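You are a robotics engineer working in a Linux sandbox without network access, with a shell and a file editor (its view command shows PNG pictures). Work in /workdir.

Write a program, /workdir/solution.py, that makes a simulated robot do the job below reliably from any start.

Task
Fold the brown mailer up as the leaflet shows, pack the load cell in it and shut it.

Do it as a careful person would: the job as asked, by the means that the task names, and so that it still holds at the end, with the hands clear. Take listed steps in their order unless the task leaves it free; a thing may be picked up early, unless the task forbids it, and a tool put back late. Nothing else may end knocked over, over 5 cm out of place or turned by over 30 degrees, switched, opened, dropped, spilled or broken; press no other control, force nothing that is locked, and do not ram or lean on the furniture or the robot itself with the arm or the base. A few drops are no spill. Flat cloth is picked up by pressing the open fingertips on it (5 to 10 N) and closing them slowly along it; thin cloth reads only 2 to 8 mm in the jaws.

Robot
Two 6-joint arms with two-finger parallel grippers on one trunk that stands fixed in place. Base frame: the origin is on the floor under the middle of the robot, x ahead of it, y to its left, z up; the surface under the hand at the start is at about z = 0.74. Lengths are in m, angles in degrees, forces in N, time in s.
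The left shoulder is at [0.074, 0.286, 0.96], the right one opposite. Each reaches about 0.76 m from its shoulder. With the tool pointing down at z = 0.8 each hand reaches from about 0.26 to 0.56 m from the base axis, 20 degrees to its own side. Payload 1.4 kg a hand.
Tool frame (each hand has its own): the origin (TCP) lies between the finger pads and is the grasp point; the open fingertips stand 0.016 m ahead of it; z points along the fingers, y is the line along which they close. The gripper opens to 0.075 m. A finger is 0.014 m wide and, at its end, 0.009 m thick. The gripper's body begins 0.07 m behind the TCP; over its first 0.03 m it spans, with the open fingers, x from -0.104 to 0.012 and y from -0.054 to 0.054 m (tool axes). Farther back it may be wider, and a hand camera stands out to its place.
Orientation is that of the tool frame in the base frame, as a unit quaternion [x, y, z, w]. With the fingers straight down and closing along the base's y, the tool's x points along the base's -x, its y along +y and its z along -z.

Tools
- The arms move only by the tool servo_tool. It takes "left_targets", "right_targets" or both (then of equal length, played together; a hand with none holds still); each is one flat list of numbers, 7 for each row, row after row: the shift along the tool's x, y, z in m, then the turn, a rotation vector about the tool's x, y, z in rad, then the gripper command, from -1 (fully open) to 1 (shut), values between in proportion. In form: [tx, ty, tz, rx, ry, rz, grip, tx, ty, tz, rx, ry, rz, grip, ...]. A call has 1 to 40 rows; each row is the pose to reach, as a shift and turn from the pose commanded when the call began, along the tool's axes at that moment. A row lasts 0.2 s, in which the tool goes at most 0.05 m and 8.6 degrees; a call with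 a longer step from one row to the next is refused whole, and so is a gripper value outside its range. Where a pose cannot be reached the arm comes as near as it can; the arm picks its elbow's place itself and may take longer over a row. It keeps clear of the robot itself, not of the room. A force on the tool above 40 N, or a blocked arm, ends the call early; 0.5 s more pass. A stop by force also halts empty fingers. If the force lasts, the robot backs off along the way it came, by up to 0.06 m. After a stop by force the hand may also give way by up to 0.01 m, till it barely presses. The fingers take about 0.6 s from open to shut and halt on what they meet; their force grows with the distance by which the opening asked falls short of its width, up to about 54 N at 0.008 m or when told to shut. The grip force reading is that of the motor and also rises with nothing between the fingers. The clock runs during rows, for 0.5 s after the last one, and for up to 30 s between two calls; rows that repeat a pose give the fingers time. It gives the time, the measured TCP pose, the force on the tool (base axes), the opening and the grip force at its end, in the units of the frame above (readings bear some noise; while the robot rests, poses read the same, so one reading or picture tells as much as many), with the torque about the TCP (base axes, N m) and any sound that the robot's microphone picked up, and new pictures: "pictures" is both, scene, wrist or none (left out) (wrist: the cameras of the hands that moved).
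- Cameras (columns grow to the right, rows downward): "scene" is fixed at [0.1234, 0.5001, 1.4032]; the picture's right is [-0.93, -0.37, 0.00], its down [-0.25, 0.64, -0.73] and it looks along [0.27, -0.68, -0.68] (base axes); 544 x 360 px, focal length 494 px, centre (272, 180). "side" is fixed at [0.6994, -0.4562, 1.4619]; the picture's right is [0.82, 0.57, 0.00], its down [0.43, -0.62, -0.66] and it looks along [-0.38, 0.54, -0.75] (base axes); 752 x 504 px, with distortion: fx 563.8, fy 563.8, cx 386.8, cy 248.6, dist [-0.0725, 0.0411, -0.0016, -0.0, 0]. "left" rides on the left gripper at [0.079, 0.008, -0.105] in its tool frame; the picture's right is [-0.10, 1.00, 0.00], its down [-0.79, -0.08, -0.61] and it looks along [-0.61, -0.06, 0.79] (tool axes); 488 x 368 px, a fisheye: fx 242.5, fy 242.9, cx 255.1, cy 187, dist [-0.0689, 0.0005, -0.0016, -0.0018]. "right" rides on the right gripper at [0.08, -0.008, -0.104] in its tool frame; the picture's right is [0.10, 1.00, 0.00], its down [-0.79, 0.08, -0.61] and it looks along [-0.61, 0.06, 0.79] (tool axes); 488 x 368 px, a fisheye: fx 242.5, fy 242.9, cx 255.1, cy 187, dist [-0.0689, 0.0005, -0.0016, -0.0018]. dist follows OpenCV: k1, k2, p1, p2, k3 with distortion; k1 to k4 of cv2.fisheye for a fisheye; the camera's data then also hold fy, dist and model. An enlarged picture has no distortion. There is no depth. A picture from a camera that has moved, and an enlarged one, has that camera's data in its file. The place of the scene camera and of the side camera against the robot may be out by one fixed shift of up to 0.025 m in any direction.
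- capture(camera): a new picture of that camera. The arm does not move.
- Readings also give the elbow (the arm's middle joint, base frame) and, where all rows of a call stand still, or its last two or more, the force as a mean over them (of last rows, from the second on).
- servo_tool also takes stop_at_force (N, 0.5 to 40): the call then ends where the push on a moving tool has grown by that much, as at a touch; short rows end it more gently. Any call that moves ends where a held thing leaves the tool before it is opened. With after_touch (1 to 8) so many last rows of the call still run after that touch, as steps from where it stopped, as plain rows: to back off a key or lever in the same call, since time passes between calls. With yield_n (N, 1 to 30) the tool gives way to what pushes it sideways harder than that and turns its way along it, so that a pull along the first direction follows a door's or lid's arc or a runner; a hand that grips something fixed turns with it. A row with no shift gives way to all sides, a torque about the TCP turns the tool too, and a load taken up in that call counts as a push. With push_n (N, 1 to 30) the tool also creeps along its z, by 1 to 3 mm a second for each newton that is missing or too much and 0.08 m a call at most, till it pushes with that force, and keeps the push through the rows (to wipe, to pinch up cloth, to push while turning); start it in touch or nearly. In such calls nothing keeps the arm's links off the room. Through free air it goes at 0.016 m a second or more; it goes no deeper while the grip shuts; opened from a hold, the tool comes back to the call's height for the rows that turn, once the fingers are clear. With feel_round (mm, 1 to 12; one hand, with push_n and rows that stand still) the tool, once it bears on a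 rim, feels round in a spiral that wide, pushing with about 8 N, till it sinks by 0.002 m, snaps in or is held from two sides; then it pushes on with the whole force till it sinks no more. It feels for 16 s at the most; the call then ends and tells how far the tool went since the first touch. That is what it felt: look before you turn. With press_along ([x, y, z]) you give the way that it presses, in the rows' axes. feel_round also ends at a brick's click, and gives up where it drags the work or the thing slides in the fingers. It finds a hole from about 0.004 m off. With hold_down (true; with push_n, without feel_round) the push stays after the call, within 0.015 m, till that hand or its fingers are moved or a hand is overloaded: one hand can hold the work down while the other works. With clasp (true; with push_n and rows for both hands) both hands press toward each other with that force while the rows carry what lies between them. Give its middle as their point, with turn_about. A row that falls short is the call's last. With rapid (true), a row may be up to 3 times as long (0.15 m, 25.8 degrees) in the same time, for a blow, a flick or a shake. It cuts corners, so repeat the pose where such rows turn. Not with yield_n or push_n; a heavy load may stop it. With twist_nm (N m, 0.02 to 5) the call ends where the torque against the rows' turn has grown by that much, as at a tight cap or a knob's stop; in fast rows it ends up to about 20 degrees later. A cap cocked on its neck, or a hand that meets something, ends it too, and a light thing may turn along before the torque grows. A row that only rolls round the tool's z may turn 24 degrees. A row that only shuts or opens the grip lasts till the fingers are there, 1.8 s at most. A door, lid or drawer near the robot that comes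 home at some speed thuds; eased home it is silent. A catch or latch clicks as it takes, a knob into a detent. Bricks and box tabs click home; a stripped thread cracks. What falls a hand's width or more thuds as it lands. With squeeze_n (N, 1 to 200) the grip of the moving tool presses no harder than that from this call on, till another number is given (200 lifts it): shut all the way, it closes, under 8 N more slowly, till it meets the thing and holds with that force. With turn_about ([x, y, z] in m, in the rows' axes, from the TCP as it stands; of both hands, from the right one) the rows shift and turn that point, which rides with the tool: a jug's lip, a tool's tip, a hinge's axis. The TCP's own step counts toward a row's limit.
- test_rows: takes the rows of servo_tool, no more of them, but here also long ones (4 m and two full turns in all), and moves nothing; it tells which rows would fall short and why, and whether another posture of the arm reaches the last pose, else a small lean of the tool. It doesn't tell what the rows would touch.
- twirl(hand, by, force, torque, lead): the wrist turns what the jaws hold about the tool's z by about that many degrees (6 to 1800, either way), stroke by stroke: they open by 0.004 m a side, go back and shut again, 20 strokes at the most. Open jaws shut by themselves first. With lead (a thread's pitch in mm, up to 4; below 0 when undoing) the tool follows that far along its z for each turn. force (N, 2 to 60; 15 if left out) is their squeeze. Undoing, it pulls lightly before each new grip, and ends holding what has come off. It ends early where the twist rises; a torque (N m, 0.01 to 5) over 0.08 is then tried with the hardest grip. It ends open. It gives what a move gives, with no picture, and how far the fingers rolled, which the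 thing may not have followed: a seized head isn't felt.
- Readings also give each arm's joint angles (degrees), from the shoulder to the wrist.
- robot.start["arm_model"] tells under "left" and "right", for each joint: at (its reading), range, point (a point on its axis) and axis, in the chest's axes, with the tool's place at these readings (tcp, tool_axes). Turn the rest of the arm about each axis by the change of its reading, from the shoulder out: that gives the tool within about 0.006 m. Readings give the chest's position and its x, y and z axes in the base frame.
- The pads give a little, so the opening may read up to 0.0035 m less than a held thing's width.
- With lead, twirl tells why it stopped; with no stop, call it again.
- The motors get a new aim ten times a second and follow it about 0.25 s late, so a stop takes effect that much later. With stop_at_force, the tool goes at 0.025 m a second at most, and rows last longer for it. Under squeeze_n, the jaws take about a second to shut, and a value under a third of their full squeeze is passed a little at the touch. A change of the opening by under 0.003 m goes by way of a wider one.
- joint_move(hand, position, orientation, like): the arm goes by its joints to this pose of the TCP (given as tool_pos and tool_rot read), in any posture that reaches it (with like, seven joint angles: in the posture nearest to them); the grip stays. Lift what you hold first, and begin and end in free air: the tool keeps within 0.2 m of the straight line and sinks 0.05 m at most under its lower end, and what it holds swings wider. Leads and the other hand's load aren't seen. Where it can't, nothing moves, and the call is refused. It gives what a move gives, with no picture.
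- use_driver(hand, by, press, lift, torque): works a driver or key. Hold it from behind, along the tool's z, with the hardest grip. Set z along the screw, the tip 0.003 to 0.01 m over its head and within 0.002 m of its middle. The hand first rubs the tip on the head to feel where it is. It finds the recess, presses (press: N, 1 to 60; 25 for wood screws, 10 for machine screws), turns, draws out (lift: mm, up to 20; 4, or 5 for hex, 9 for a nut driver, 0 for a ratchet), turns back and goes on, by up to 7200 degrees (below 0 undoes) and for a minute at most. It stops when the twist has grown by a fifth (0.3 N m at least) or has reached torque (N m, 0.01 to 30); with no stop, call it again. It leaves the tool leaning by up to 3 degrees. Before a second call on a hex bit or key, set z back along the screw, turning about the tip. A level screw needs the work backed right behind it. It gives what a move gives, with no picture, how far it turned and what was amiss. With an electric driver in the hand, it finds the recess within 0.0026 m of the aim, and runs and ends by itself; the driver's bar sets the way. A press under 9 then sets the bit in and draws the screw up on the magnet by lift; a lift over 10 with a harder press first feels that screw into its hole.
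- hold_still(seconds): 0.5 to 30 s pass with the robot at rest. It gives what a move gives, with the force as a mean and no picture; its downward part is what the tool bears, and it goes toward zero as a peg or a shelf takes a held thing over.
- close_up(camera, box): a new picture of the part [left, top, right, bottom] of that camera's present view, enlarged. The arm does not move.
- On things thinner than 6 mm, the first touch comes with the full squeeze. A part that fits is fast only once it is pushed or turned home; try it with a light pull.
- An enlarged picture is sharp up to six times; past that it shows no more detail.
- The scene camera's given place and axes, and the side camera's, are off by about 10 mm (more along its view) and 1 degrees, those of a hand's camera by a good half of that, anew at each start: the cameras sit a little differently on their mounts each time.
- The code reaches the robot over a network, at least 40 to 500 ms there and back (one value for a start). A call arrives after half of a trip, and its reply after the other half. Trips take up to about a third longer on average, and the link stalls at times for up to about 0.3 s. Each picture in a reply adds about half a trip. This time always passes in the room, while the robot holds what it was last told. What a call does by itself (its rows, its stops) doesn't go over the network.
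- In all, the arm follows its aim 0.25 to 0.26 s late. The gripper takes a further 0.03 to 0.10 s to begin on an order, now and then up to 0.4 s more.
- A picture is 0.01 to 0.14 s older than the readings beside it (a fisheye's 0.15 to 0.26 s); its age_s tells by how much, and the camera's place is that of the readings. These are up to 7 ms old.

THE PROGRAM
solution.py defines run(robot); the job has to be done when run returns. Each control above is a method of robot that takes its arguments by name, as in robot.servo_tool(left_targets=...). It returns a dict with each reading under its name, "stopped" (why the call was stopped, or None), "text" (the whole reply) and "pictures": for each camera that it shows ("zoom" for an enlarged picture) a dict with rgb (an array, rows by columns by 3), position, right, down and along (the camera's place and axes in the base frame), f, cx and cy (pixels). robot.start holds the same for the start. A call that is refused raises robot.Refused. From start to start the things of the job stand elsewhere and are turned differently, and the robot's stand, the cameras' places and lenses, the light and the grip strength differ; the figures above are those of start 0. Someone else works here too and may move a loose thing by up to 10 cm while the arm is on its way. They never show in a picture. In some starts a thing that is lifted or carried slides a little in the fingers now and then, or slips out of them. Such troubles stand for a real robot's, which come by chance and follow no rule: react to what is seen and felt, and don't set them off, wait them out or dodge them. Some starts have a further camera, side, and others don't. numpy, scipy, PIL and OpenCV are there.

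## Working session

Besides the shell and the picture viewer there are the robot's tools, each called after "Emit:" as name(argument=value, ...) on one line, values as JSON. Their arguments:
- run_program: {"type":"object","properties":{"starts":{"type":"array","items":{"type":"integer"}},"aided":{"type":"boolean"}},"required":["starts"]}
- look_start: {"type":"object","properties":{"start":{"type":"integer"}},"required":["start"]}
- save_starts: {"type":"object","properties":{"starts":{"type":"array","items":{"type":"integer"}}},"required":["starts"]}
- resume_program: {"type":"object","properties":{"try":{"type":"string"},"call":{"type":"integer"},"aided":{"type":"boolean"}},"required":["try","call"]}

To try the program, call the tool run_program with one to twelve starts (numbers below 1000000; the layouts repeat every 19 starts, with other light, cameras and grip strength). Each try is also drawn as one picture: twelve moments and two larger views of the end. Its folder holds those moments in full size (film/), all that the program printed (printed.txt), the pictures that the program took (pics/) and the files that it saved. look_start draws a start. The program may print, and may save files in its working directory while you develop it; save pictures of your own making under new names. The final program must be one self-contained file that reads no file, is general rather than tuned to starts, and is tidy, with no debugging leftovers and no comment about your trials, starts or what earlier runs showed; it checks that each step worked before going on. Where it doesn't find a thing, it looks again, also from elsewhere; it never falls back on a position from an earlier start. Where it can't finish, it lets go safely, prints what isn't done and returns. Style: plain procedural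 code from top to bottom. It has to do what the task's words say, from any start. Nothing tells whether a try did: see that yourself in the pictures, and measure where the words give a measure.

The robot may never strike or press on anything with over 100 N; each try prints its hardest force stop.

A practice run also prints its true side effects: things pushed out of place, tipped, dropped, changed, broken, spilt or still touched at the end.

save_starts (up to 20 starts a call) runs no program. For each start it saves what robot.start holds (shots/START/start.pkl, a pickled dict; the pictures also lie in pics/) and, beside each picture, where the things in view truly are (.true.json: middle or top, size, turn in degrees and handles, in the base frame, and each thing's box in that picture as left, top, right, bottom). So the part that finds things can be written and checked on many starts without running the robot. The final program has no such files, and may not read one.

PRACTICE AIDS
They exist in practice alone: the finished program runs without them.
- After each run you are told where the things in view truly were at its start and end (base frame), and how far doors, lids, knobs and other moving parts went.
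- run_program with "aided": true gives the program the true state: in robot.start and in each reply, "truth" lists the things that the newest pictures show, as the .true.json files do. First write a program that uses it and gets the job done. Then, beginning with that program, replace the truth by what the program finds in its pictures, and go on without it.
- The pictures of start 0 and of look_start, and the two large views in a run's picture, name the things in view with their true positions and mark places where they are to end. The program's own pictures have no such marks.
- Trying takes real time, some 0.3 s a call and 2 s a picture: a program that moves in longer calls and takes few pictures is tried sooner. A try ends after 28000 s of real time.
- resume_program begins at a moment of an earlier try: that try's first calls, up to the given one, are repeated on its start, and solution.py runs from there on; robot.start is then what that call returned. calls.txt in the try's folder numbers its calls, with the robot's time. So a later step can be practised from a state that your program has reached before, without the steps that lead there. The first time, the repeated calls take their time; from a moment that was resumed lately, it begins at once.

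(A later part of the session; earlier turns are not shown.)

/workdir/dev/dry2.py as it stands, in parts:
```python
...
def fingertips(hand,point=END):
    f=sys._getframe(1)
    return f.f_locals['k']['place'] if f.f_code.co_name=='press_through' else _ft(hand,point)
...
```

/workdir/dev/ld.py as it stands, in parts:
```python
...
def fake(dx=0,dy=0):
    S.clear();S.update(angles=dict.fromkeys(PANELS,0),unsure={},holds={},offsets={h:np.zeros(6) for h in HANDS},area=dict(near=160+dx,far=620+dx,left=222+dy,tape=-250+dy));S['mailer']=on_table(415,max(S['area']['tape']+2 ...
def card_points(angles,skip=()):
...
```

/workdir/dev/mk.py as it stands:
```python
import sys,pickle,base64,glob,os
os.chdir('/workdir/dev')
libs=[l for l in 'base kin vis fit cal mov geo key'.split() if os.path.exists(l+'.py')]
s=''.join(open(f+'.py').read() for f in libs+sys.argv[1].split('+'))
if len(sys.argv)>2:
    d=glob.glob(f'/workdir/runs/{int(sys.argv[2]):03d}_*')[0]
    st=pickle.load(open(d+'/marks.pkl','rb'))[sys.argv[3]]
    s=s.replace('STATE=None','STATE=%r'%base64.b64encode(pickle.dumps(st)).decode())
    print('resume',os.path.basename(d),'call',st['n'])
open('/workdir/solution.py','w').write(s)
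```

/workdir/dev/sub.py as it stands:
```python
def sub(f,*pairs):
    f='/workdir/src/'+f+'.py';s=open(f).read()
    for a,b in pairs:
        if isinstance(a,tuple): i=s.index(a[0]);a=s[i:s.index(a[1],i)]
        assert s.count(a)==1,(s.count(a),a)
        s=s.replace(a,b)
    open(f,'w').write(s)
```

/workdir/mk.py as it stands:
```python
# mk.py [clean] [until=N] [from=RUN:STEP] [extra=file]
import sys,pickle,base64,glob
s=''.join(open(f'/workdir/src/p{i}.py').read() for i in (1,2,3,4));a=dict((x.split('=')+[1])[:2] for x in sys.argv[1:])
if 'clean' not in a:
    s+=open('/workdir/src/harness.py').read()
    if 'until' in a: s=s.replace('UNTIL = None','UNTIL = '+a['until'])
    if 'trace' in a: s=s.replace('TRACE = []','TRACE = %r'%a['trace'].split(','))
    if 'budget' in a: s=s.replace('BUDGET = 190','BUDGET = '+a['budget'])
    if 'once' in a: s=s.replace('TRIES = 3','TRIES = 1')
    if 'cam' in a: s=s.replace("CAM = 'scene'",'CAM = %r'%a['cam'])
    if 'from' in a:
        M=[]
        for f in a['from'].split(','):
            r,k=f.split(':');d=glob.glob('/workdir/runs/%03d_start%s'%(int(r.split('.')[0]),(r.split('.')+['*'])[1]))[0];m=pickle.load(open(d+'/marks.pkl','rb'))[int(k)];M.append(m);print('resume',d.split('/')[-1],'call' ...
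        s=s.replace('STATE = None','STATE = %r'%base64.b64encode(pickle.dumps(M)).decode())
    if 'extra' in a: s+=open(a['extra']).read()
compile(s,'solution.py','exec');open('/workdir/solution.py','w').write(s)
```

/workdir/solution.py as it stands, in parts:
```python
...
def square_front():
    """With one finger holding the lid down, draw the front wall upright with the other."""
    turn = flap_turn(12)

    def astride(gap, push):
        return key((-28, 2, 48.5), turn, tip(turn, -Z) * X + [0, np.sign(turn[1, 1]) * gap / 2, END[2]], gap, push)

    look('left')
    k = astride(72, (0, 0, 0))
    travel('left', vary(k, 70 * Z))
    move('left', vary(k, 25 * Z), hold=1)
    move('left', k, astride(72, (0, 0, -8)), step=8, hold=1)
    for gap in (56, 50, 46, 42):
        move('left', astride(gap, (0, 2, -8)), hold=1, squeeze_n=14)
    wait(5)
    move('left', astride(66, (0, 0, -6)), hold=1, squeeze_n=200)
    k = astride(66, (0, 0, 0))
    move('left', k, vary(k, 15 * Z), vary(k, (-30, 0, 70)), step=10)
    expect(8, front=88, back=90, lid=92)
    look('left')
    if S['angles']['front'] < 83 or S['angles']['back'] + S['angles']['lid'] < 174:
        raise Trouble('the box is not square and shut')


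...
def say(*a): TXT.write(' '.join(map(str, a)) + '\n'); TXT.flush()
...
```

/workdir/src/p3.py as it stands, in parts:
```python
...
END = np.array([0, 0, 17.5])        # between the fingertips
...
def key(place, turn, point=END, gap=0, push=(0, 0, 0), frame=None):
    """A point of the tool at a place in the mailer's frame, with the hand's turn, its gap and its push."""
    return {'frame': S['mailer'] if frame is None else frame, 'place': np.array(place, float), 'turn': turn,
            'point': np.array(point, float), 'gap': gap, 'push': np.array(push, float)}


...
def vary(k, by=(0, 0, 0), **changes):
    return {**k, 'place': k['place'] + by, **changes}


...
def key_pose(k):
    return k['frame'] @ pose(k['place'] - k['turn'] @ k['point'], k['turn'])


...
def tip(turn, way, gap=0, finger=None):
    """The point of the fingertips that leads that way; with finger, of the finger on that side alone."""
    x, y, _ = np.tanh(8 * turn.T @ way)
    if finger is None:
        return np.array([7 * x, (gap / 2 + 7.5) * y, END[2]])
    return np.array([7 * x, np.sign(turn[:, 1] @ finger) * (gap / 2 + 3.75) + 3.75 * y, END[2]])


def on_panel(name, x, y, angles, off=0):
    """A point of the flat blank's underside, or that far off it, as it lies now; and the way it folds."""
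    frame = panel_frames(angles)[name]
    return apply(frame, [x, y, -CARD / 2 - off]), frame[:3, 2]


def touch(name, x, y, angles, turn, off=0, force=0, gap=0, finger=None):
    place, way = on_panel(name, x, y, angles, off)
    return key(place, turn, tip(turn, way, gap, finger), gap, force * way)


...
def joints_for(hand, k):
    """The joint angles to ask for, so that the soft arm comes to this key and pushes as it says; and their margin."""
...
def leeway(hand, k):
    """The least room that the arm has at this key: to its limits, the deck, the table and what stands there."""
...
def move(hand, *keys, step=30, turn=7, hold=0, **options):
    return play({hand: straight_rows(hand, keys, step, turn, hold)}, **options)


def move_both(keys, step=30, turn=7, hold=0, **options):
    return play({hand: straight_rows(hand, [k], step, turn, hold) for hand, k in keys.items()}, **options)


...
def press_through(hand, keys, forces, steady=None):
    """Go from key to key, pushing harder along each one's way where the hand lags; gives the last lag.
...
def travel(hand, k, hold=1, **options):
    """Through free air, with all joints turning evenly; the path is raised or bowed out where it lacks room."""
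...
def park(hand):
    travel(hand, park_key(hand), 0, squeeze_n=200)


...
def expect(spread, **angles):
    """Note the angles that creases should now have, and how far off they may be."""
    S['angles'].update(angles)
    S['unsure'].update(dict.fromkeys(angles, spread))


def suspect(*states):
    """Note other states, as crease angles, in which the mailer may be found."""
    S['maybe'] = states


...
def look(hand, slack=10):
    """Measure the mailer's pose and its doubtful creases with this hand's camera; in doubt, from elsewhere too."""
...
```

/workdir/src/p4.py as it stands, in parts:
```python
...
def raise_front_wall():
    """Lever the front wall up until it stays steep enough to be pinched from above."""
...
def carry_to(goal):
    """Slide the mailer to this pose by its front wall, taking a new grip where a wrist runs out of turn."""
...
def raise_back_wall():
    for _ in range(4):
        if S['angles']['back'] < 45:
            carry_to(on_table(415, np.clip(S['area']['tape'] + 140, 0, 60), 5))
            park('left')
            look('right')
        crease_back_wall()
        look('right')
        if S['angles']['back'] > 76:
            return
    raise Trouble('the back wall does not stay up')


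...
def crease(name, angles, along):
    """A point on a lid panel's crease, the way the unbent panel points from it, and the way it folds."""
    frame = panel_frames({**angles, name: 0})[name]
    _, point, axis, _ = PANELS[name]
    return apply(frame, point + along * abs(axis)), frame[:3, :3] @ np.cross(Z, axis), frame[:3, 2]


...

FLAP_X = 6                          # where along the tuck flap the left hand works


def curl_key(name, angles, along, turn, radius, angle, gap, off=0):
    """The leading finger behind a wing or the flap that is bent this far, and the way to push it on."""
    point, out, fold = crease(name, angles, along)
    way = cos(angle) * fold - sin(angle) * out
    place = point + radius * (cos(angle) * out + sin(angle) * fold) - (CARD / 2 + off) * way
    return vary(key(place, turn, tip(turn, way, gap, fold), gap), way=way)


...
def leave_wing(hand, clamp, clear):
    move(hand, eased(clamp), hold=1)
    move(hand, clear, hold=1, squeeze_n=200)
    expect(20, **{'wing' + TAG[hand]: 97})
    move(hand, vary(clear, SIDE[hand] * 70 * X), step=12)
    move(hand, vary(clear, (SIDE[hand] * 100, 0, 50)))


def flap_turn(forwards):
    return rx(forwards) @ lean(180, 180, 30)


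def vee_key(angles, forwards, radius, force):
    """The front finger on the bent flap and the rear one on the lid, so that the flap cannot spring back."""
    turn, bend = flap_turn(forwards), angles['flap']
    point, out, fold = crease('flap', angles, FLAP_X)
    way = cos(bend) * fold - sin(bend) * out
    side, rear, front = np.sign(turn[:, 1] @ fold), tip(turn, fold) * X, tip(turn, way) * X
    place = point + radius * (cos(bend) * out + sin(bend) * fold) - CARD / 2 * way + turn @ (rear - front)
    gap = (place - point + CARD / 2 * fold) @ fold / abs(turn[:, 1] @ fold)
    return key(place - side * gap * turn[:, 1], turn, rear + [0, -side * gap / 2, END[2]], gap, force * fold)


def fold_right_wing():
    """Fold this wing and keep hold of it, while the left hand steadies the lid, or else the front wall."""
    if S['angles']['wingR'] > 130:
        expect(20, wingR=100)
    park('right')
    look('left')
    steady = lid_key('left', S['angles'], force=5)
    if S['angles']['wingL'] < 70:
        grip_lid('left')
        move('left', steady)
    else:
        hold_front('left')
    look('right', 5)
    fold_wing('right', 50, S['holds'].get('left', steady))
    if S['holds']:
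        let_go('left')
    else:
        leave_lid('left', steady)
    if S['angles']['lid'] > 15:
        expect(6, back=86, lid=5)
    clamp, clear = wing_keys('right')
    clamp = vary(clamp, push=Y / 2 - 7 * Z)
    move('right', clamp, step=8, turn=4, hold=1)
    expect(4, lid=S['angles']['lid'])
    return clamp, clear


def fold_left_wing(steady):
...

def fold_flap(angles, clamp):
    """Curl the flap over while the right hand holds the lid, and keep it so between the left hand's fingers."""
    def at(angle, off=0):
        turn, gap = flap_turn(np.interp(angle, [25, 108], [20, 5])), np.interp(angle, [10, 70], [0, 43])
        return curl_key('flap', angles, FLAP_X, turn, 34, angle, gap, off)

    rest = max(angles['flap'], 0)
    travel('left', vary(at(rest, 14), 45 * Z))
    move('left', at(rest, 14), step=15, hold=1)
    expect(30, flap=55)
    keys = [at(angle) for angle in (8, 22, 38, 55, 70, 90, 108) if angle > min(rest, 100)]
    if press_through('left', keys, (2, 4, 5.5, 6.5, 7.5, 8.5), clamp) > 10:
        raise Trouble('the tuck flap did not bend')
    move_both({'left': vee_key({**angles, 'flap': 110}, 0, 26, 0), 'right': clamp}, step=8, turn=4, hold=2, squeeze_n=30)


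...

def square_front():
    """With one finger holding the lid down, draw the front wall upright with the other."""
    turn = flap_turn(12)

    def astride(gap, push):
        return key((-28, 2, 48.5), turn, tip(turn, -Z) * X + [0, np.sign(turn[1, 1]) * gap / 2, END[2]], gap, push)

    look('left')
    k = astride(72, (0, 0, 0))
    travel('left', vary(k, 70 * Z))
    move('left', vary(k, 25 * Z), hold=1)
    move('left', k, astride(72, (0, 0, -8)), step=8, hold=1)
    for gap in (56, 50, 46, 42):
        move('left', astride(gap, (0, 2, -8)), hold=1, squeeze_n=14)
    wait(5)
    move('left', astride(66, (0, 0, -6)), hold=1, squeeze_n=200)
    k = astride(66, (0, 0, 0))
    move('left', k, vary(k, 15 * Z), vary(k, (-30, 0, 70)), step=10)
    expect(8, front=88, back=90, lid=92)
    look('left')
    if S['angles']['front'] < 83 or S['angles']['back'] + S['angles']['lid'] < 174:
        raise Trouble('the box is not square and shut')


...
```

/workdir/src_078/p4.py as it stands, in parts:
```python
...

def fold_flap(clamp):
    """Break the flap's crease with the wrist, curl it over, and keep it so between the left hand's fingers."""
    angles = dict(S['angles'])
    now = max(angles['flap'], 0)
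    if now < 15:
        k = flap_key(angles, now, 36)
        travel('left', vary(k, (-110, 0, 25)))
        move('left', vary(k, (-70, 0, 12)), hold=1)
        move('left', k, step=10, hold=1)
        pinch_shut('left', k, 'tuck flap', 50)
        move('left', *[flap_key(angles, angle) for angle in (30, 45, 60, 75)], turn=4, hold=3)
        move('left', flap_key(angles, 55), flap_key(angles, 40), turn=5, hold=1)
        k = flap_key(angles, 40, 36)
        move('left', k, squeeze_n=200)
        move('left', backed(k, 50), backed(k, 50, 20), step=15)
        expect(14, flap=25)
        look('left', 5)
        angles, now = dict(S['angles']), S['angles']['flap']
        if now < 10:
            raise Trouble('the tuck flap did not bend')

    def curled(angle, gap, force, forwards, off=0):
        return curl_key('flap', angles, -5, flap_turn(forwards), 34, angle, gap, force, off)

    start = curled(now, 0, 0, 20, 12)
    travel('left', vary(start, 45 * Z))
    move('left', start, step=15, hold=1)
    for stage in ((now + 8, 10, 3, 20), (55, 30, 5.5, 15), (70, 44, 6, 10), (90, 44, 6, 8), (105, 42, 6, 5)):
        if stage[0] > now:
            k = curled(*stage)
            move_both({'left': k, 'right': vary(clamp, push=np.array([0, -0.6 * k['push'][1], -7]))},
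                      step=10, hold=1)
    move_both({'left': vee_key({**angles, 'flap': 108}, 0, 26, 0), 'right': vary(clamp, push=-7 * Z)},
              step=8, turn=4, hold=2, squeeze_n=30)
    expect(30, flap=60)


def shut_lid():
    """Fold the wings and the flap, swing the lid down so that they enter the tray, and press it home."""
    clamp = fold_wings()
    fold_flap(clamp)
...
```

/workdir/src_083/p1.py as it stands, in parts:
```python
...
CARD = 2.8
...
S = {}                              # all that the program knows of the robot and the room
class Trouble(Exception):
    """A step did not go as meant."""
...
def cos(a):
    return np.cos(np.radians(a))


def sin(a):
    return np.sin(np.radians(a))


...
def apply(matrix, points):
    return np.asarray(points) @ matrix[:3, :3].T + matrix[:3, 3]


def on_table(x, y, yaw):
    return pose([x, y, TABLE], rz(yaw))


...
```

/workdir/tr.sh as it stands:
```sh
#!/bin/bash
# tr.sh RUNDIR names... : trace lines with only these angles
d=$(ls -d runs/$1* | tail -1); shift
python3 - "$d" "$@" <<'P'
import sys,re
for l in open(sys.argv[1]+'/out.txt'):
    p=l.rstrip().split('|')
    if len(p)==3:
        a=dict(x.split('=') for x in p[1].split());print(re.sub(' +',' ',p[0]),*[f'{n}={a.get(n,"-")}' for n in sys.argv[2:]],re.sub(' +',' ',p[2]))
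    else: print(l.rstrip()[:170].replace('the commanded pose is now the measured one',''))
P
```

```bash
cd /workdir; cp -r src src_086; cat dev/sub.py; cat > /tmp/e.py <<'EOF'
exec(open('dev/sub.py').read())
sub('p4',
("""        if S['angles']['back'] < 45:
            carry_to(""","""        if S['angles']['back'] < 45:
            if S['angles']['front'] < 40:
                raise_front_wall()
            carry_to("""),
(("def vee_key(","def fold_right_wing"),'''def vee_key(back, lid, flap):
    """The front finger on the bent flap and the rear one on the lid, so that the flap cannot spring back."""
    turn = flap_turn(0.45 * max(back + lid - 90, 0))
    point, out, fold = crease('flap', {'back': back, 'lid': lid}, FLAP_X)
    way = cos(flap) * fold - sin(flap) * out
    side, rear, front = np.sign(turn[:, 1] @ fold), tip(turn, fold) * X, tip(turn, way) * X
    place = point + 27 * (cos(flap) * out + sin(flap) * fold) - CARD / 2 * way + turn @ (rear - front)
    gap = (place - point + CARD / 2 * fold) @ fold / abs(turn[:, 1] @ fold)
    k = key(place - side * gap * turn[:, 1], turn, rear + [0, -side * gap / 2, END[2]], gap)
    return vary(k, ways=np.array([-out, fold]))


def steer_lid(stages, push, steady=None):
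    """Take lid and flap through these angles; the push along the lid and across it is trimmed by the hand's lag."""
    for stage in stages:
        k = vee_key(*stage)
        for _ in range(4):
            move_both({'left': vary(k, push=push @ k['ways']), **(steady or {})}, step=8, turn=4, hold=1, squeeze_n=30)
            lag = k['ways'] @ (k['place'] - fingertips('left', k['point']))
            push = np.clip(push + lag * [0.2, 0.12], [0, -3], [8.5, 5])
            if (abs(lag) < [2.5, 7]).all():
                break
    return push


'''),
(("def fold_flap(","def square_front"),'''def fold_flap(clamp):
    """Curl the flap over while the right hand holds the lid, and keep it so between the left hand's fingers."""
    angles = dict(S['angles'])

    def at(angle, off=0):
        turn, gap = flap_turn(np.interp(angle, [25, 108], [20, 5])), np.interp(angle, [10, 70], [0, 43])
        return curl_key('flap', angles, FLAP_X, turn, 34, angle, gap, off)

    rest = max(angles['flap'], 0)
    travel('left', vary(at(rest, 14), 45 * Z))
    move('left', at(rest, 14), step=15, hold=1)
    expect(30, flap=55)
    keys = [at(angle) for angle in (8, 22, 38, 55, 70, 90, 108) if angle > min(rest, 100)]
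    if press_through('left', keys, (2, 4, 5.5, 6.5, 7.5, 8.5), clamp) > 10:
        raise Trouble('the tuck flap did not bend')
    return steer_lid([(angles['back'], angles['lid'], FLAP_BEND)], np.array([5, 0]), {'right': clamp})


def take_half_shut_lid():
    """Come down astride a lid that has sprung half open, and bend its flap under again."""
    back, lid, flap = (S['angles'][name] for name in ('back', 'lid', 'flap'))
    k = vee_key(back, lid, flap)
    travel('left', vary(k, 70 * Z))
    move('left', vary(k, 12 * Z), hold=1)
    lid = min(lid, 142 - back)
    return steer_lid([(back, lid, bend) for bend in np.linspace(flap, FLAP_BEND, 6)], np.array([1, 0]))


def shut_lid():
    """Fold the wings and the flap, swing the lid down so that they enter the tray, and press it home."""
    if S['angles']['lid'] < 30:
        clamp, clear = fold_right_wing()
        fold_left_wing(clamp)
        push = fold_flap(clamp) + [0, 1.5]
        leave_wing('right', clamp, clear)
        park('right')
    else:
        look('left')
        push = take_half_shut_lid()
    start = S['angles']['back'] + S['angles']['lid']
    expect(8, front=82, back=88)
    expect(14, lid=50, flap=55)
    steer_lid([(90, lid, FLAP_BEND) for lid in (12, 26, 39, 49, 57, 63, 69) if 90 + lid > start + 4], push)

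    def pressed(lid, forwards, gap, force):
        return touch('lid', FLAP_X, 152, {'back': 90, 'lid': lid}, flap_turn(forwards), 0, force, gap, Y)

    move('left', pressed(71, 15, 42, 3.5), pressed(73, 0, 60, 3.5), step=8, turn=4, hold=1, squeeze_n=200)
    move('left', pressed(82, 0, 60, 4), pressed(90, 0, 60, 5), pressed(90, 0, 60, 10), step=6, hold=3)
    k = pressed(90, 0, 60, 0)
    move('left', k, vary(k, 15 * Z), vary(k, (-30, 0, 70)), step=10)
    suspect({'lid': 92, 'flap': 86})
    look('left')
    if S['angles']['back'] + S['angles']['lid'] < 172:
        raise Trouble('the lid does not stay shut')


'''),
("""FLAP_X = 6                          # where along the tuck flap the left hand works
""","""FLAP_X = 6                          # where along the tuck flap the left hand works
FLAP_BEND = 118                     # enough to pass the front wall; bent farther, it would not spring against it
"""))
EOF
python3 /tmp/e.py; cat dev/dry2.py; cat dev/ld.py
```

```text
def sub(f,*pairs):
    f='/workdir/src/'+f+'.py';s=open(f).read()
    for a,b in pairs:
        if isinstance(a,tuple): i=s.index(a[0]);a=s[i:s.index(a[1],i)]
        assert s.count(a)==1,(s.count(a),a)
        s=s.replace(a,b)
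    open(f,'w').write(s)
import sys,time,traceback
for f in 'p1 p2 p3 p4'.split(): exec(compile(open(f'/workdir/src/{f}.py').read(),f,'exec'))
np.set_printoptions(suppress=True,linewidth=200,precision=0)
L={0:(294,-34,-102,368,-214,0,0),1:(427,62,29,379,-207,100,50),2:(384,-75,-61,345,-251,50,0),3:(433,135,-142,408,-113,50,100),4:(444,128,168,586,2,100,100),5:(508,215,-124,585,-58,150,200),6:(283,232,-118,393,-57,0,150),7:(331,88,-96,330,-127,0,150),8:(351,118,-61,596,8,100,100),9:(247,26,-53,415,-170,0,0),10:(400,43,-73,547,-141,50,100),11:(316,95,161,406,-132,0,50),12:(390,60,-1,379,-176,100,50),13:(402,144,158,577,-107,100,150),14:(245,207,-67,437,-1,0,200),15:(331,99,-65,564,11,50,150),16:(356,103,-56,463,-94,50,100),17:(491,187,132,590,-86,100,200),18:(419,126,-120,665,-32,150,150)}
FAR={0:616,1:616,2:648,3:620,4:748,5:764,6:572,7:596,8:660,9:556,10:656,11:564,12:644,13:692,14:532,15:644,16:564,17:668,18:756}
def arm_balls(h,T):
    q=inverse(h,T)[0];R=rz(SIDE[h]*q[0]);p=shoulder(h)+R@[20,0,0];P=[]
    for a,link in zip(q[1:4],LINKS): R=R@ry(a);p=p+R@link;P.append(p)
    return np.array([*np.linspace(P[0],P[1],7),P[2]+R@[-65,0,0],P[2]+R@[-50,0,-45]])
def dense(T,gap):
    c=hand_corners(T,gap);return ((c[:,:,None]+c[:,None])/2)[:,np.triu_indices(8)[0],np.triu_indices(8)[1]].reshape(-1,3)
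class Fake:
    class Refused(Exception): pass
    def __init__(s,lay):
        s.T={h:pose([280,-SIDE[h]*200,970],lean(180,0,0)) for h in HANDS};s.g={h:75 for h in HANDS};s.lay=lay;s.worst={};s.n=0;s.rows=0
    def r(s):
        r={'stopped':None,'clock':0,'pictures':{h:None for h in HANDS}}
        for h in HANDS:
            r[h+'_tool_pos']=s.T[h][:3,3]/1000;r[h+'_tool_rot']=Rotation.from_matrix(s.T[h][:3,:3]).as_quat();r[h+'_opening']=s.g[h]/1000
            if s.g[h]<.1:
                st=s.stack();r[h+'_opening']=(52 if 'carry_cell' in st else 9 if 'seat_tab' in st else 5 if 'fold_wing' in st else 2)/1000
        if 'seat_tab' in s.stack(): r['heard']='click'
        return r
    def stack(s): return [f.name for f in traceback.extract_stack() if f.filename in('p3','p4') and f.name not in('play','move','move_both','attempt','<lambda>')]
    def rec(s,n,v,h):
        if v<s.worst.get(n,(1e9,))[0]: s.worst[n]=(v,h[0]+':'+'/'.join(s.stack()[-3:])+':'+str([f.lineno for f in traceback.extract_stack() if f.filename=='p4'][-1:]))
    def servo_tool(s,**k):
        rows={h:np.reshape(k[h+'_targets'],(-1,7)) for h in HANDS if h+'_targets' in k};A=dict(s.T);dx,dy=s.lay[5:];s.n+=1
        for i in range(len(list(rows.values())[0])):
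            s.rows+=1
            for h,R in rows.items():
                T=A[h]@pose(R[i,:3]*1000,spin(np.degrees(R[i,3:6])));D=inv(s.T[h])@T
                assert norm(D[:3,3])<49.9 and norm(spin_of(D[:3,:3]))<8.55,(D,s.stack())
                same=np.allclose(T,s.T[h]);s.T[h]=T;s.g[h]=37.5*(1-R[i,6])
                if same: continue
                P=dense(T,s.g[h]);B=arm_balls(h,T);o=OTHER[h];OB=arm_balls(o,s.T[o])
                s.rec('reach',inverse(h,T)[1],h)
                s.rec('deck',min(box_distance(P,*DECK),box_distance(B,*DECK)-42),h)
                neck=np.array([[385+dx,-477+dy,822],[415+dx,-337+dy,748]]),np.array([[30,30,83],[24,24,8]])
                s.rec('neck',min(box_distance(P,*neck),box_distance(B,*neck)-42),h)
                s.rec('leaflet',(S['area']['far']+.3*(P[:,2]-740)-P[:,0]).min(),h)
                s.rec('hands',min(box_distance(apply(inv(s.T[o]),P),*hand_boxes(s.g[o])),box_distance(apply(inv(T),dense(s.T[o],s.g[o])),*hand_boxes(s.g[h])),box_distance(apply(inv(s.T[o]),B),*hand_boxes(75))-42,box_distance(apply(inv(T),OB),*hand_boxes(75))-42,norm(B[:,None]-OB,axis=2).min()-84),h)
                st=s.stack()
                if 'carry_cell' not in st and 'cell' in S: s.rec('cell',box_distance(P,np.array([[*S['cell'],758]]),np.array([[26,26,18]])) if 'shut_lid' not in st and 'square_front' not in st else 99,h)
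                if (st[-1]=='travel' or st[-1]=='carry_cell' and T[2,3]>790) and S['mailer'] is not None:
                    C=place_points(placed_panels(S['mailer'],S['angles']),COARSE_RIM[0],COARSE_RIM[2]);s.rec('card',box_distance(apply(inv(T),C),*hand_boxes(s.g[h])),h)
        return s.r()
    def capture(s,**k): return s.r()
    def hold_still(s,**k): return s.r()
    def joint_move(s,hand,position,orientation): s.T[hand]=pose(np.array(position)*1000,Rotation.from_quat(orientation).as_matrix());return s.r()
make_view=lambda h,p:{'hand':h}
def rough_fit(v,f,a,*_):
    a=dict(a)
    if 30<a['front']<40: a['front']=36
    if a['back']==85: a['back']=92
    return a['outerL']+a['outerR'],f,a
fine_fit=lambda v,f,a,*_,**k:(f,a,1)
find_disc=lambda *a:(S['cell'],1)
find_blank=lambda v:(S['mailer'],1)
camera_pose=lambda v:np.eye(4)
solve_calibration=lambda s:(S['mailer'],S['offsets'],S['mounts'],0)
find_work_area=lambda v:S['area']
NOTES=[]
_ft=fingertips
def fingertips(hand,point=END):
    f=sys._getframe(1)
    return f.f_locals['k']['place'] if f.f_code.co_name=='press_through' else _ft(hand,point)
def spy(name,f):
    g=globals()[name]
    def w(*a,**k):
        out=g(*a,**k);NOTES.append(f(a,out));return out
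    globals()[name]=w
spy('slide_within_reach',lambda a,o:f"slide{planar(S['mailer'])}");spy('wedge_edge',lambda a,o:f'wedge{a[0][0]}{a[1]}');spy('lever_wall',lambda a,o:'lev');spy('carry_cell',lambda a,o:'cell')
spy('grip_wall',lambda a,o:f'grip{a[0][0]}{a[1][2]}/{a[2]:.0f}' if abs(a[1][2])!=48 else '')
_cmd=command;NUD={}
def command(hand,k):
    T=_cmd(hand,k);a=norm(spin_of(T[:3,:3].T@forward(hand,joints_for(hand,k)[0])[:3,:3])) if joints_for(hand,k)[1]<=2 else 0
    if a>3:
        f=[f for f in traceback.extract_stack() if f.filename=='p4'][-1];n=f'{hand[0]}:{f.name}:{f.lineno}';NUD[n]=max(NUD.get(n,0),round(a))
    return T
def dry(i,lay):
    NUD.clear()
    R=Fake(lay);x,y,yaw,cx,cy,dx,dy=lay;S.clear();NOTES.clear();t0=time.time()
    S.update(robot=R,reply=R.r(),mailer=on_table(x,y,yaw),angles=dict.fromkeys(PANELS,0),unsure={},maybe=(),clicked=False,holds={},adrift=set(),aim=dict(R.T),gap=dict(R.g),offsets={h:np.zeros(6) for h in HANDS},cell=np.array([cx,cy]),area=dict(near=160+dx,far=FAR.get(i,max(560+dx,x+230*max(-sin(yaw),0)+40)),left=222+dy,tape=-250+dy))
    S['mounts']={h:pose([79,0,-105]) for h in HANDS}
    for name,step in STEPS:
        try: step()
        except Trouble as e: NOTES.append(f'\n   FAIL {name}: {e} '+'/'.join(f'{f.name}:{f.lineno}' for f in traceback.extract_tb(e.__traceback__)[1:]));break
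    print(i,planar(S['mailer']),R.n,'calls',R.rows,'rows','%.0fs'%(time.time()-t0),*[n for n in NOTES if n])
    print('    ',*[f'{n}={v:.0f}({w})' for n,(v,w) in R.worst.items() if v<(2 if n=='reach' else 12)],*[f'{n}~{a}' for n,a in NUD.items()],flush=True)
if __name__=='__main__':
    for i in [int(a) for a in sys.argv[1:]] or L: dry(i,L[i])
import sys,glob,pickle,copy
for f in 'p1 p2 p3 p4'.split(): exec(compile(open(f'/workdir/src/{f}.py').read(),f,'exec'))
np.set_printoptions(suppress=True,linewidth=200,precision=0)
def rundir(r): return glob.glob('/workdir/runs/%03d_start%s'%(int(r.split('.')[0]),(r.split('.')+['*'])[1]))[0]
def fake(dx=0,dy=0):
    S.clear();S.update(angles=dict.fromkeys(PANELS,0),unsure={},holds={},offsets={h:np.zeros(6) for h in HANDS},area=dict(near=160+dx,far=620+dx,left=222+dy,tape=-250+dy));S['mailer']=on_table(415,max(S['area']['tape']+260,40),-89)
def card_points(angles,skip=()):
    P=[];F=panel_frames(angles)
    for i,(n,(_,_,_,o)) in enumerate(PANELS.items()):
        if n in skip: continue
        g=np.mgrid[-200:200:6,-100:230:6].reshape(2,-1).T
        ins=STENCILS[i][(g[:,1]+150)*2,(g[:,0]+200)*2]>0
        pts=np.r_[np.c_[g[ins],np.zeros(ins.sum())],FINE_RIM[0][FINE_RIM[2]==i]]
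        P.append(apply(F[n],pts))
    return np.vstack(P)
def clear(k,P,first=2):
    T=inv(S['mailer'])@key_pose(k);m,h=hand_boxes(k['gap'])
    return box_distance(apply(inv(T),P),m[first:],h[first:])-1.4
def load_view(run,n):
    d=rundir(run);LOG=pickle.load(open(d+'/log.pkl','rb'));LK=pickle.load(open(d+'/looks.pkl','rb'))
    l=[x for x in LK if x[0]<=n][-1];S.clear();S.update({'maybe':(),**copy.deepcopy(l[3])})
    r=[e for e in LOG if e[0]==n][0][2];S['reply']=[e[2] for e in LOG if e[0]<=n and 'left_tool_pos' in e[2]][-1];pic=dict(r['pictures'][l[1]]);pic['rgb']=cv2.imdecode(np.frombuffer(pic['rgb'],np.uint8),1)
    return make_view(l[1],pic),pic['rgb'],l
def draw(view, rgb, frame, angles):
    im = (255 * (rgb[..., ::-1] / 255.) ** .75).astype(np.uint8).copy()
    F = placed_panels(inv(camera_pose(view)) @ frame, angles); P = place_points(F, FINE_RIM[0], FINE_RIM[2])
    for u in project(view['lens'], P[first_hit(F, P, [0]) > .97]) * 16: cv2.circle(im, tuple(np.int32(u).tolist()), 10, (0, 0, 255), -1, cv2.LINE_AA, 4)
    return im
def log_view(LOG,n,hand=None):
    e=[e for e in LOG if e[0]==n][0];hand=hand or list(e[2]['pictures'])[0]
    S['reply']=[x[2] for x in LOG if x[0]<=n and 'left_tool_pos' in x[2]][-1];pic=dict(e[2]['pictures'][hand]);pic['rgb']=cv2.imdecode(np.frombuffer(pic['rgb'],np.uint8),1)
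    return make_view(hand,pic),pic['rgb']
def bgr(rgb): return (255*(rgb[...,::-1]/255.)**.75).astype(np.uint8)
def g3(a): return np.dstack([np.uint8(np.clip(a,0,1)*255)]*3)
```

```bash
cd /workdir; ./tr.sh 086_start17 outerR | awk '/^== 9/{f=1} /^== 12/{exit} f' | cut -c1-190 | grep -v "left the tool"
```

```text
== 9 roll the left side wall over call 216 t 516.3
  218 look r [430 227 -89] [-3.7  5.9  0.9] front=88/88 back=61/64 q 0.94
  228 look l [429 225 -89] [-5.9  3.2  0.1] front=86/89 back=64/64 q 0.92
  246 look r [433 224 -91] [-1.8  3.4 -0.2] front=75/75 back=66/65 outerL=90/89 topL=84/71 innerL=101/105 q 0.95
  ! 255 ['seat_tab'] heard click
  264 look l [428 222 -90] [-7.   2.6  0.4] front=58/-99 back=88/-99 outerL=89/89 topL=82/79 innerL=98/100 q 0.89
== 10 roll the right side wall over call 264 t 615.7
  267 look l [429 221 -90] [-6.3  2.4  0.4] front=57/57 back=88/86 q 0.90
  275 look r [442 223 -90] [-4.5  5.5  0.8] front=87/87 back=88/86 q 1.00
  296 look l [439 224 -90] [-7.   3.2  0. ] front=85/87 back=88/86 outerR=91/90 topR=82/70 innerR=98/107 frontearR=75/89 q 0.77 0.94
  320 look r [439 228 -90] [-6.3  5.4  1.3] front=81/-99 back=86/-99 outerR=61/90 topR=6/76 innerR=0/103 frontearR=75/89 q 0.86
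  325 look l [439 227 -90] [-6.2  4.4  1.1] front=79/79 back=87/88 topR=6/76 frontearR=75/89 q 0.70 0.82
  332 look r [440 228 -90] [-5.5  5.5  0.8] front=88/88 back=86/88 topR=6/77 innerR=0/102 frontearR=75/89 q 0.88
  350 look l [440 227 -90] [-6.3  4.2  0.6] front=86/88 back=88/88 outerR=91/90 topR=82/79 innerR=98/100 frontearR=75/89 q 0.77 0.93
  ! 357 ['seat_tab'] heard click
  366 look r [445 227 -91] [-2.8  4.2  0.5] front=80/-99 back=88/-99 outerR=89/90 topR=82/79 innerR=98/100 frontearR=75/89 q 0.99
== 11 pack the load cell call 366 t 852.6
  369 look r [446 227 -91] [-2.2  4.   0.3] front=79/79 back=88/88 frontearR=75/89 q 0.97
  371 disc True [ 0. -2.] 0.89 [-5.  3.]
  374 disc True [-3.  2.] 1.08 [-8.  5.]
  383 look r [443 225 -92] [-2.1  4.   0. ] front=78/79 back=85/84 frontearR=75/89 q 0.96
  385 disc True [-4.  2.] 1.25 [-10.    7.6]Exception ignored on flushing sys.stdout:
BrokenPipeError: [Errno 32] Broken pipe
```

```bash
cd /workdir; sed -i "s/f.f_code.co_name=='press_through'/f.f_code.co_name in('press_through','steer_lid')/" dev/dry2.py
cat > /tmp/k.py <<'EOF'
exec(open('/workdir/dev/ld.py').read())
for dx,dy,x,y in ((0,0,403,40),(50,100,440,110),(100,200,445,225),(0,200,403,210)):
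    fake(dx,dy);S['mailer']=on_table(x,y,-89);S['area']['far']=532+dx*1.2
    print('##',x,y)
    for st in [(85,0,118)]+[(90,l,118) for l in (12,26,39,49,57,63,69)]+[(92,49,b) for b in (35,50,70,90,118)]:
        k=vee_key(*st);k=vary(k,push=np.array([5,2.5])@k['ways']);T=inv(S['mailer'])@key_pose(k);g=k['gap']
        tips=apply(T,[[0,-g/2,17.5],[0,g/2,17.5]]);tips=tips[tips[:,1].argsort()]
        A=dict(zip(('back','lid','flap'),st));A.update(front=88,wingL=96,wingR=103,outerL=90,outerR=90,topL=82,topR=82,innerL=98,innerR=98,frontearL=89,frontearR=89,backearL=89,backearR=89)
        print(st,*tips,'g%.0f'%g,'tip',on_panel('flap',0,220,A)[0],'margin %.0f leeway %.0f clear %.0f'%(joints_for('left',k)[1],leeway('left',k),clear(k,card_points(A))), 'tray %.0f'%clear(k,card_points(A,('lid','flap')),0)) if dy==0 else print('%.0f/%.0f'%(joints_for('left',k)[1],leeway('left',k)),end=' ')
    print()
EOF
python3 /tmp/k.py; python3 dev/dry2.py 2 14
```

```text
## 403 40
(85, 0, 118) [ 12.  30. 129.] [ 12.  57. 129.] g26 tip [  0.  16. 119.] margin 35 leeway 90 clear 1 tray 38
(90, 12, 118) [ 12.   5. 120.] [ 12.  30. 123.] g26 tip [  0.  -7. 107.] margin 49 leeway 122 clear 1 tray 39
(90, 26, 118) [ 12. -11. 109.] [ 12.  15. 114.] g27 tip [  0. -19.  93.] margin 62 leeway 114 clear 3 tray 39
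(90, 39, 118) [ 12. -22.  95.] [ 12.   4. 104.] g28 tip [  0. -27.  78.] margin 56 leeway 97 clear 4 tray 39
(90, 49, 118) [ 12. -28.  83.] [12. -2. 94.] g29 tip [  0. -31.  65.] margin 50 leeway 84 clear 5 tray 29
(90, 57, 118) [ 12. -32.  73.] [12. -5. 86.] g30 tip [  0. -32.  54.] margin 45 leeway 73 clear 6 tray 19
(90, 63, 118) [ 12. -34.  65.] [12. -6. 80.] g32 tip [  0. -32.  46.] margin 42 leeway 66 clear 5 tray 11
(90, 69, 118) [ 12. -35.  57.] [12. -6. 74.] g33 tip [  0. -31.  39.] margin 40 leeway 59 clear 4 tray 4
(92, 49, 35) [ 12. -52. 110.] [ 12. -35. 117.] g18 tip [  0. -66. 108.] margin 46 leeway 65 clear 6 tray 51
(92, 49, 50) [ 12. -51. 103.] [ 12. -29. 112.] g24 tip [  0. -65.  97.] margin 46 leeway 66 clear 10 tray 48
(92, 49, 70) [ 12. -49.  94.] [ 12. -21. 106.] g30 tip [  0. -60.  83.] margin 46 leeway 68 clear 8 tray 39
(92, 49, 90) [ 12. -43.  87.] [ 12. -13.  99.] g32 tip [  0. -51.  72.] margin 47 leeway 72 clear 6 tray 31
(92, 49, 118) [ 12. -31.  81.] [12. -4. 92.] g29 tip [  0. -33.  62.] margin 48 leeway 80 clear 5 tray 26

## 440 110
28/83 43/129 54/150 55/133 49/119 44/108 40/102 37/92 44/100 44/100 44/103 45/107 47/115 
## 445 225
21/63 36/107 36/107 36/108 36/108 36/108 35/102 32/92 37/106 37/107 37/109 36/109 36/108 
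## 403 210
28/83 39/117 40/115 40/98 34/86 29/75 25/67 22/59 30/66 30/67 30/69 31/73 33/81 
2 [415.  40. -89.] 311 calls 2273 rows 49s cell wedger(15, 180, 15) lev lev gripr0/71 gripr0/61 gripr0/63 gripl0/63 cell 
   FAIL shut the lid: the lid does not stay shut shut_lid:857
     deck=5(r:raise_front_wall/wedge_edge:[158]) card=1(r:pack_cell/carry_cell:[74])
14 [403. 210. -89.] 323 calls 2277 rows 124s cell slide[313. 209. -67.] slide[290. 210. -67.] slide[317. 206. -67.] wedgel(45, 180, 28) lev lev gripl0/94 gripr0/62 gripl0/84 cell 
   FAIL shut the lid: the lid does not stay shut shut_lid:857
     deck=-2(l:raise_back_wall/crease_back_wall/get_under_lid:[357]) neck=11(r:raise_right_side/lift_side:[489]) leaflet=9(r:fold_ears/fold_ear:[435]) cell=-1(r:raise_back_wall/crease_back_wall:[380]) card=1(r:pack_cell/carry_cell:[74]) l:lift_side:488~4 l:grip_wall:235~4 l:grip_lid:603~4 l:leave_lid:613~4 l:fold_wing:708~8 l:leave_wing:733~4 l:leave_wing:734~8
```

```bash
cd /workdir; cat > /tmp/e.py <<'EOF'
exec(open('dev/sub.py').read())
sub('p4',
(("def take_half_shut_lid(","def square_front"),'''def lid_swing():
    """How far the lid has come from lying flat behind the tray; 180 is shut."""
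    return S['angles']['back'] + S['angles']['lid']


def take_half_shut_lid():
    """Come down astride a lid that has sprung half open, and bend its flap under again."""
    back, lid, flap = (S['angles'][name] for name in ('back', 'lid', 'flap'))
    k = vee_key(back, lid, flap)
    travel('left', vary(k, 70 * Z))
    move('left', vary(k, 12 * Z), hold=1)
    stages = [(back, min(lid, 142 - back), bend) for bend in np.linspace(flap, FLAP_BEND, 6)]
    return steer_lid(stages, np.array([1, 0]))


def lid_press_key(lid, force=0, forwards=0, gap=60):
    return touch('lid', FLAP_X, 152, {'back': 90, 'lid': lid}, flap_turn(forwards), 0, force, gap, Y)


def tuck_flap_in(push):
    """Swing the lid down till the flap is behind the front wall, and take the front finger off it."""
    stages = [(90, lid, FLAP_BEND) for lid in (12, 26, 39, 49, 57, 63, 69) if 90 + lid > lid_swing() + 4]
    expect(8, front=82, back=88)
    expect(14, lid=92, flap=86)
    suspect({'lid': 50, 'flap': 55})
    steer_lid(stages, push)
    move('left', lid_press_key(71, 3.5, 15, 42), lid_press_key(73, 3.5), step=8, turn=4, hold=1, squeeze_n=200)


def shut_lid():
    """Fold the wings and the flap, swing the lid down so that they enter the tray, and press it home."""
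    if S['angles']['lid'] > 30:
        look('left')
    if S['angles']['lid'] <= 30:
        clamp, clear = fold_right_wing()
        fold_left_wing(clamp)
        push = fold_flap(clamp)
        leave_wing('right', clamp, clear)
        park('right')
        tuck_flap_in(push + [0, 1.5])
    elif lid_swing() < 155:
        tuck_flap_in(take_half_shut_lid())
    else:
        travel('left', vary(lid_press_key(73), 50 * Z))
        expect(14, lid=92)
    move('left', lid_press_key(82, 4), lid_press_key(90, 5), lid_press_key(90, 10), step=6, hold=3)
    k = lid_press_key(90)
    move('left', k, vary(k, 15 * Z), vary(k, (-30, 0, 70)), step=10)
    look('left')
    if lid_swing() < 172:
        raise Trouble('the lid does not stay shut')


'''),
("S['angles']['front'] < 83 or S['angles']['back'] + S['angles']['lid'] < 174","S['angles']['front'] < 83 or lid_swing() < 174"))
EOF
python3 /tmp/e.py
cat > dev/x_lid.py <<'EOF'


LAYS={0:(294,-34),1:(427,62),2:(384,-75),3:(433,135),4:(444,128),5:(508,215),6:(283,232),7:(331,88),8:(351,118),9:(247,26),10:(400,43),11:(316,95),12:(390,60),13:(402,144),14:(245,207),15:(331,99),16:(356,103),17:(491,187),18:(419,126)}
_steer, _run, VAR = steer_lid, run, {}
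def steer_lid(stages, push, steady=None):
    if VAR.get('miss') and len(stages) > 5 and stages[-1][1] == 69:
        VAR['miss'] = False; say('   (forced miss)')
        for s in stages: move('left', vary(vee_key(s[0], s[1], 70), push=np.array([0, -1, -2.])), step=8, turn=4)
        return push
    out = _steer(stages, push, steady); say('   push', out); return out
def run(robot):
    global FLAP_BEND
    t = [t for t in robot.start['truth'] if t['name'] == 'brown mailer'][0]
    lay = min(LAYS, key=lambda i: norm(np.array(LAYS[i]) - np.array(t['centre'][:2]) * 1000))
    VAR['miss'] = lay in MISS
    if lay in DEEP: FLAP_BEND = 130
    say('layout', lay, VAR, FLAP_BEND)
    _run(robot)
MISS, DEEP = (1, 7, 12), (10, 13)
EOF
python3 dev/dry2.py 2; python3 mk.py trace=tuck_flap_in,steer_lid,square_front budget=260 extra=dev/x_lid.py; grep -n "move('left', lid_press_key(82" solution.py
```

```text
2 [415.  40. -89.] 322 calls 2327 rows 45s cell wedger(15, 180, 15) lev lev gripr0/71 gripr0/61 gripr0/63 gripl0/63 cell
     deck=5(r:raise_front_wall/wedge_edge:[158]) card=1(r:pack_cell/carry_cell:[74])
1921:    move('left', lid_press_key(82, 4), lid_press_key(90, 5), lid_press_key(90, 10), step=6, hold=3)
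```

```bash
cd /workdir; sed -i "s/%a\['trace'\].split(',')/%[int(x) if x.isdigit() else x for x in a['trace'].split(',')]/" mk.py; python3 mk.py trace=tuck_flap_in,steer_lid,square_front,1921,1923 budget=260 extra=dev/x_lid.py; grep -n "^TRACE" solution.py; sed -n '1921p;1923p' solution.py
```

```text
2011:TRACE = ['tuck_flap_in', 'steer_lid', 'square_front', 1921, 1923]
    move('left', lid_press_key(82, 4), lid_press_key(90, 5), lid_press_key(90, 10), step=6, hold=3)
    move('left', k, vary(k, 15 * Z), vary(k, (-30, 0, 70)), step=10)
```

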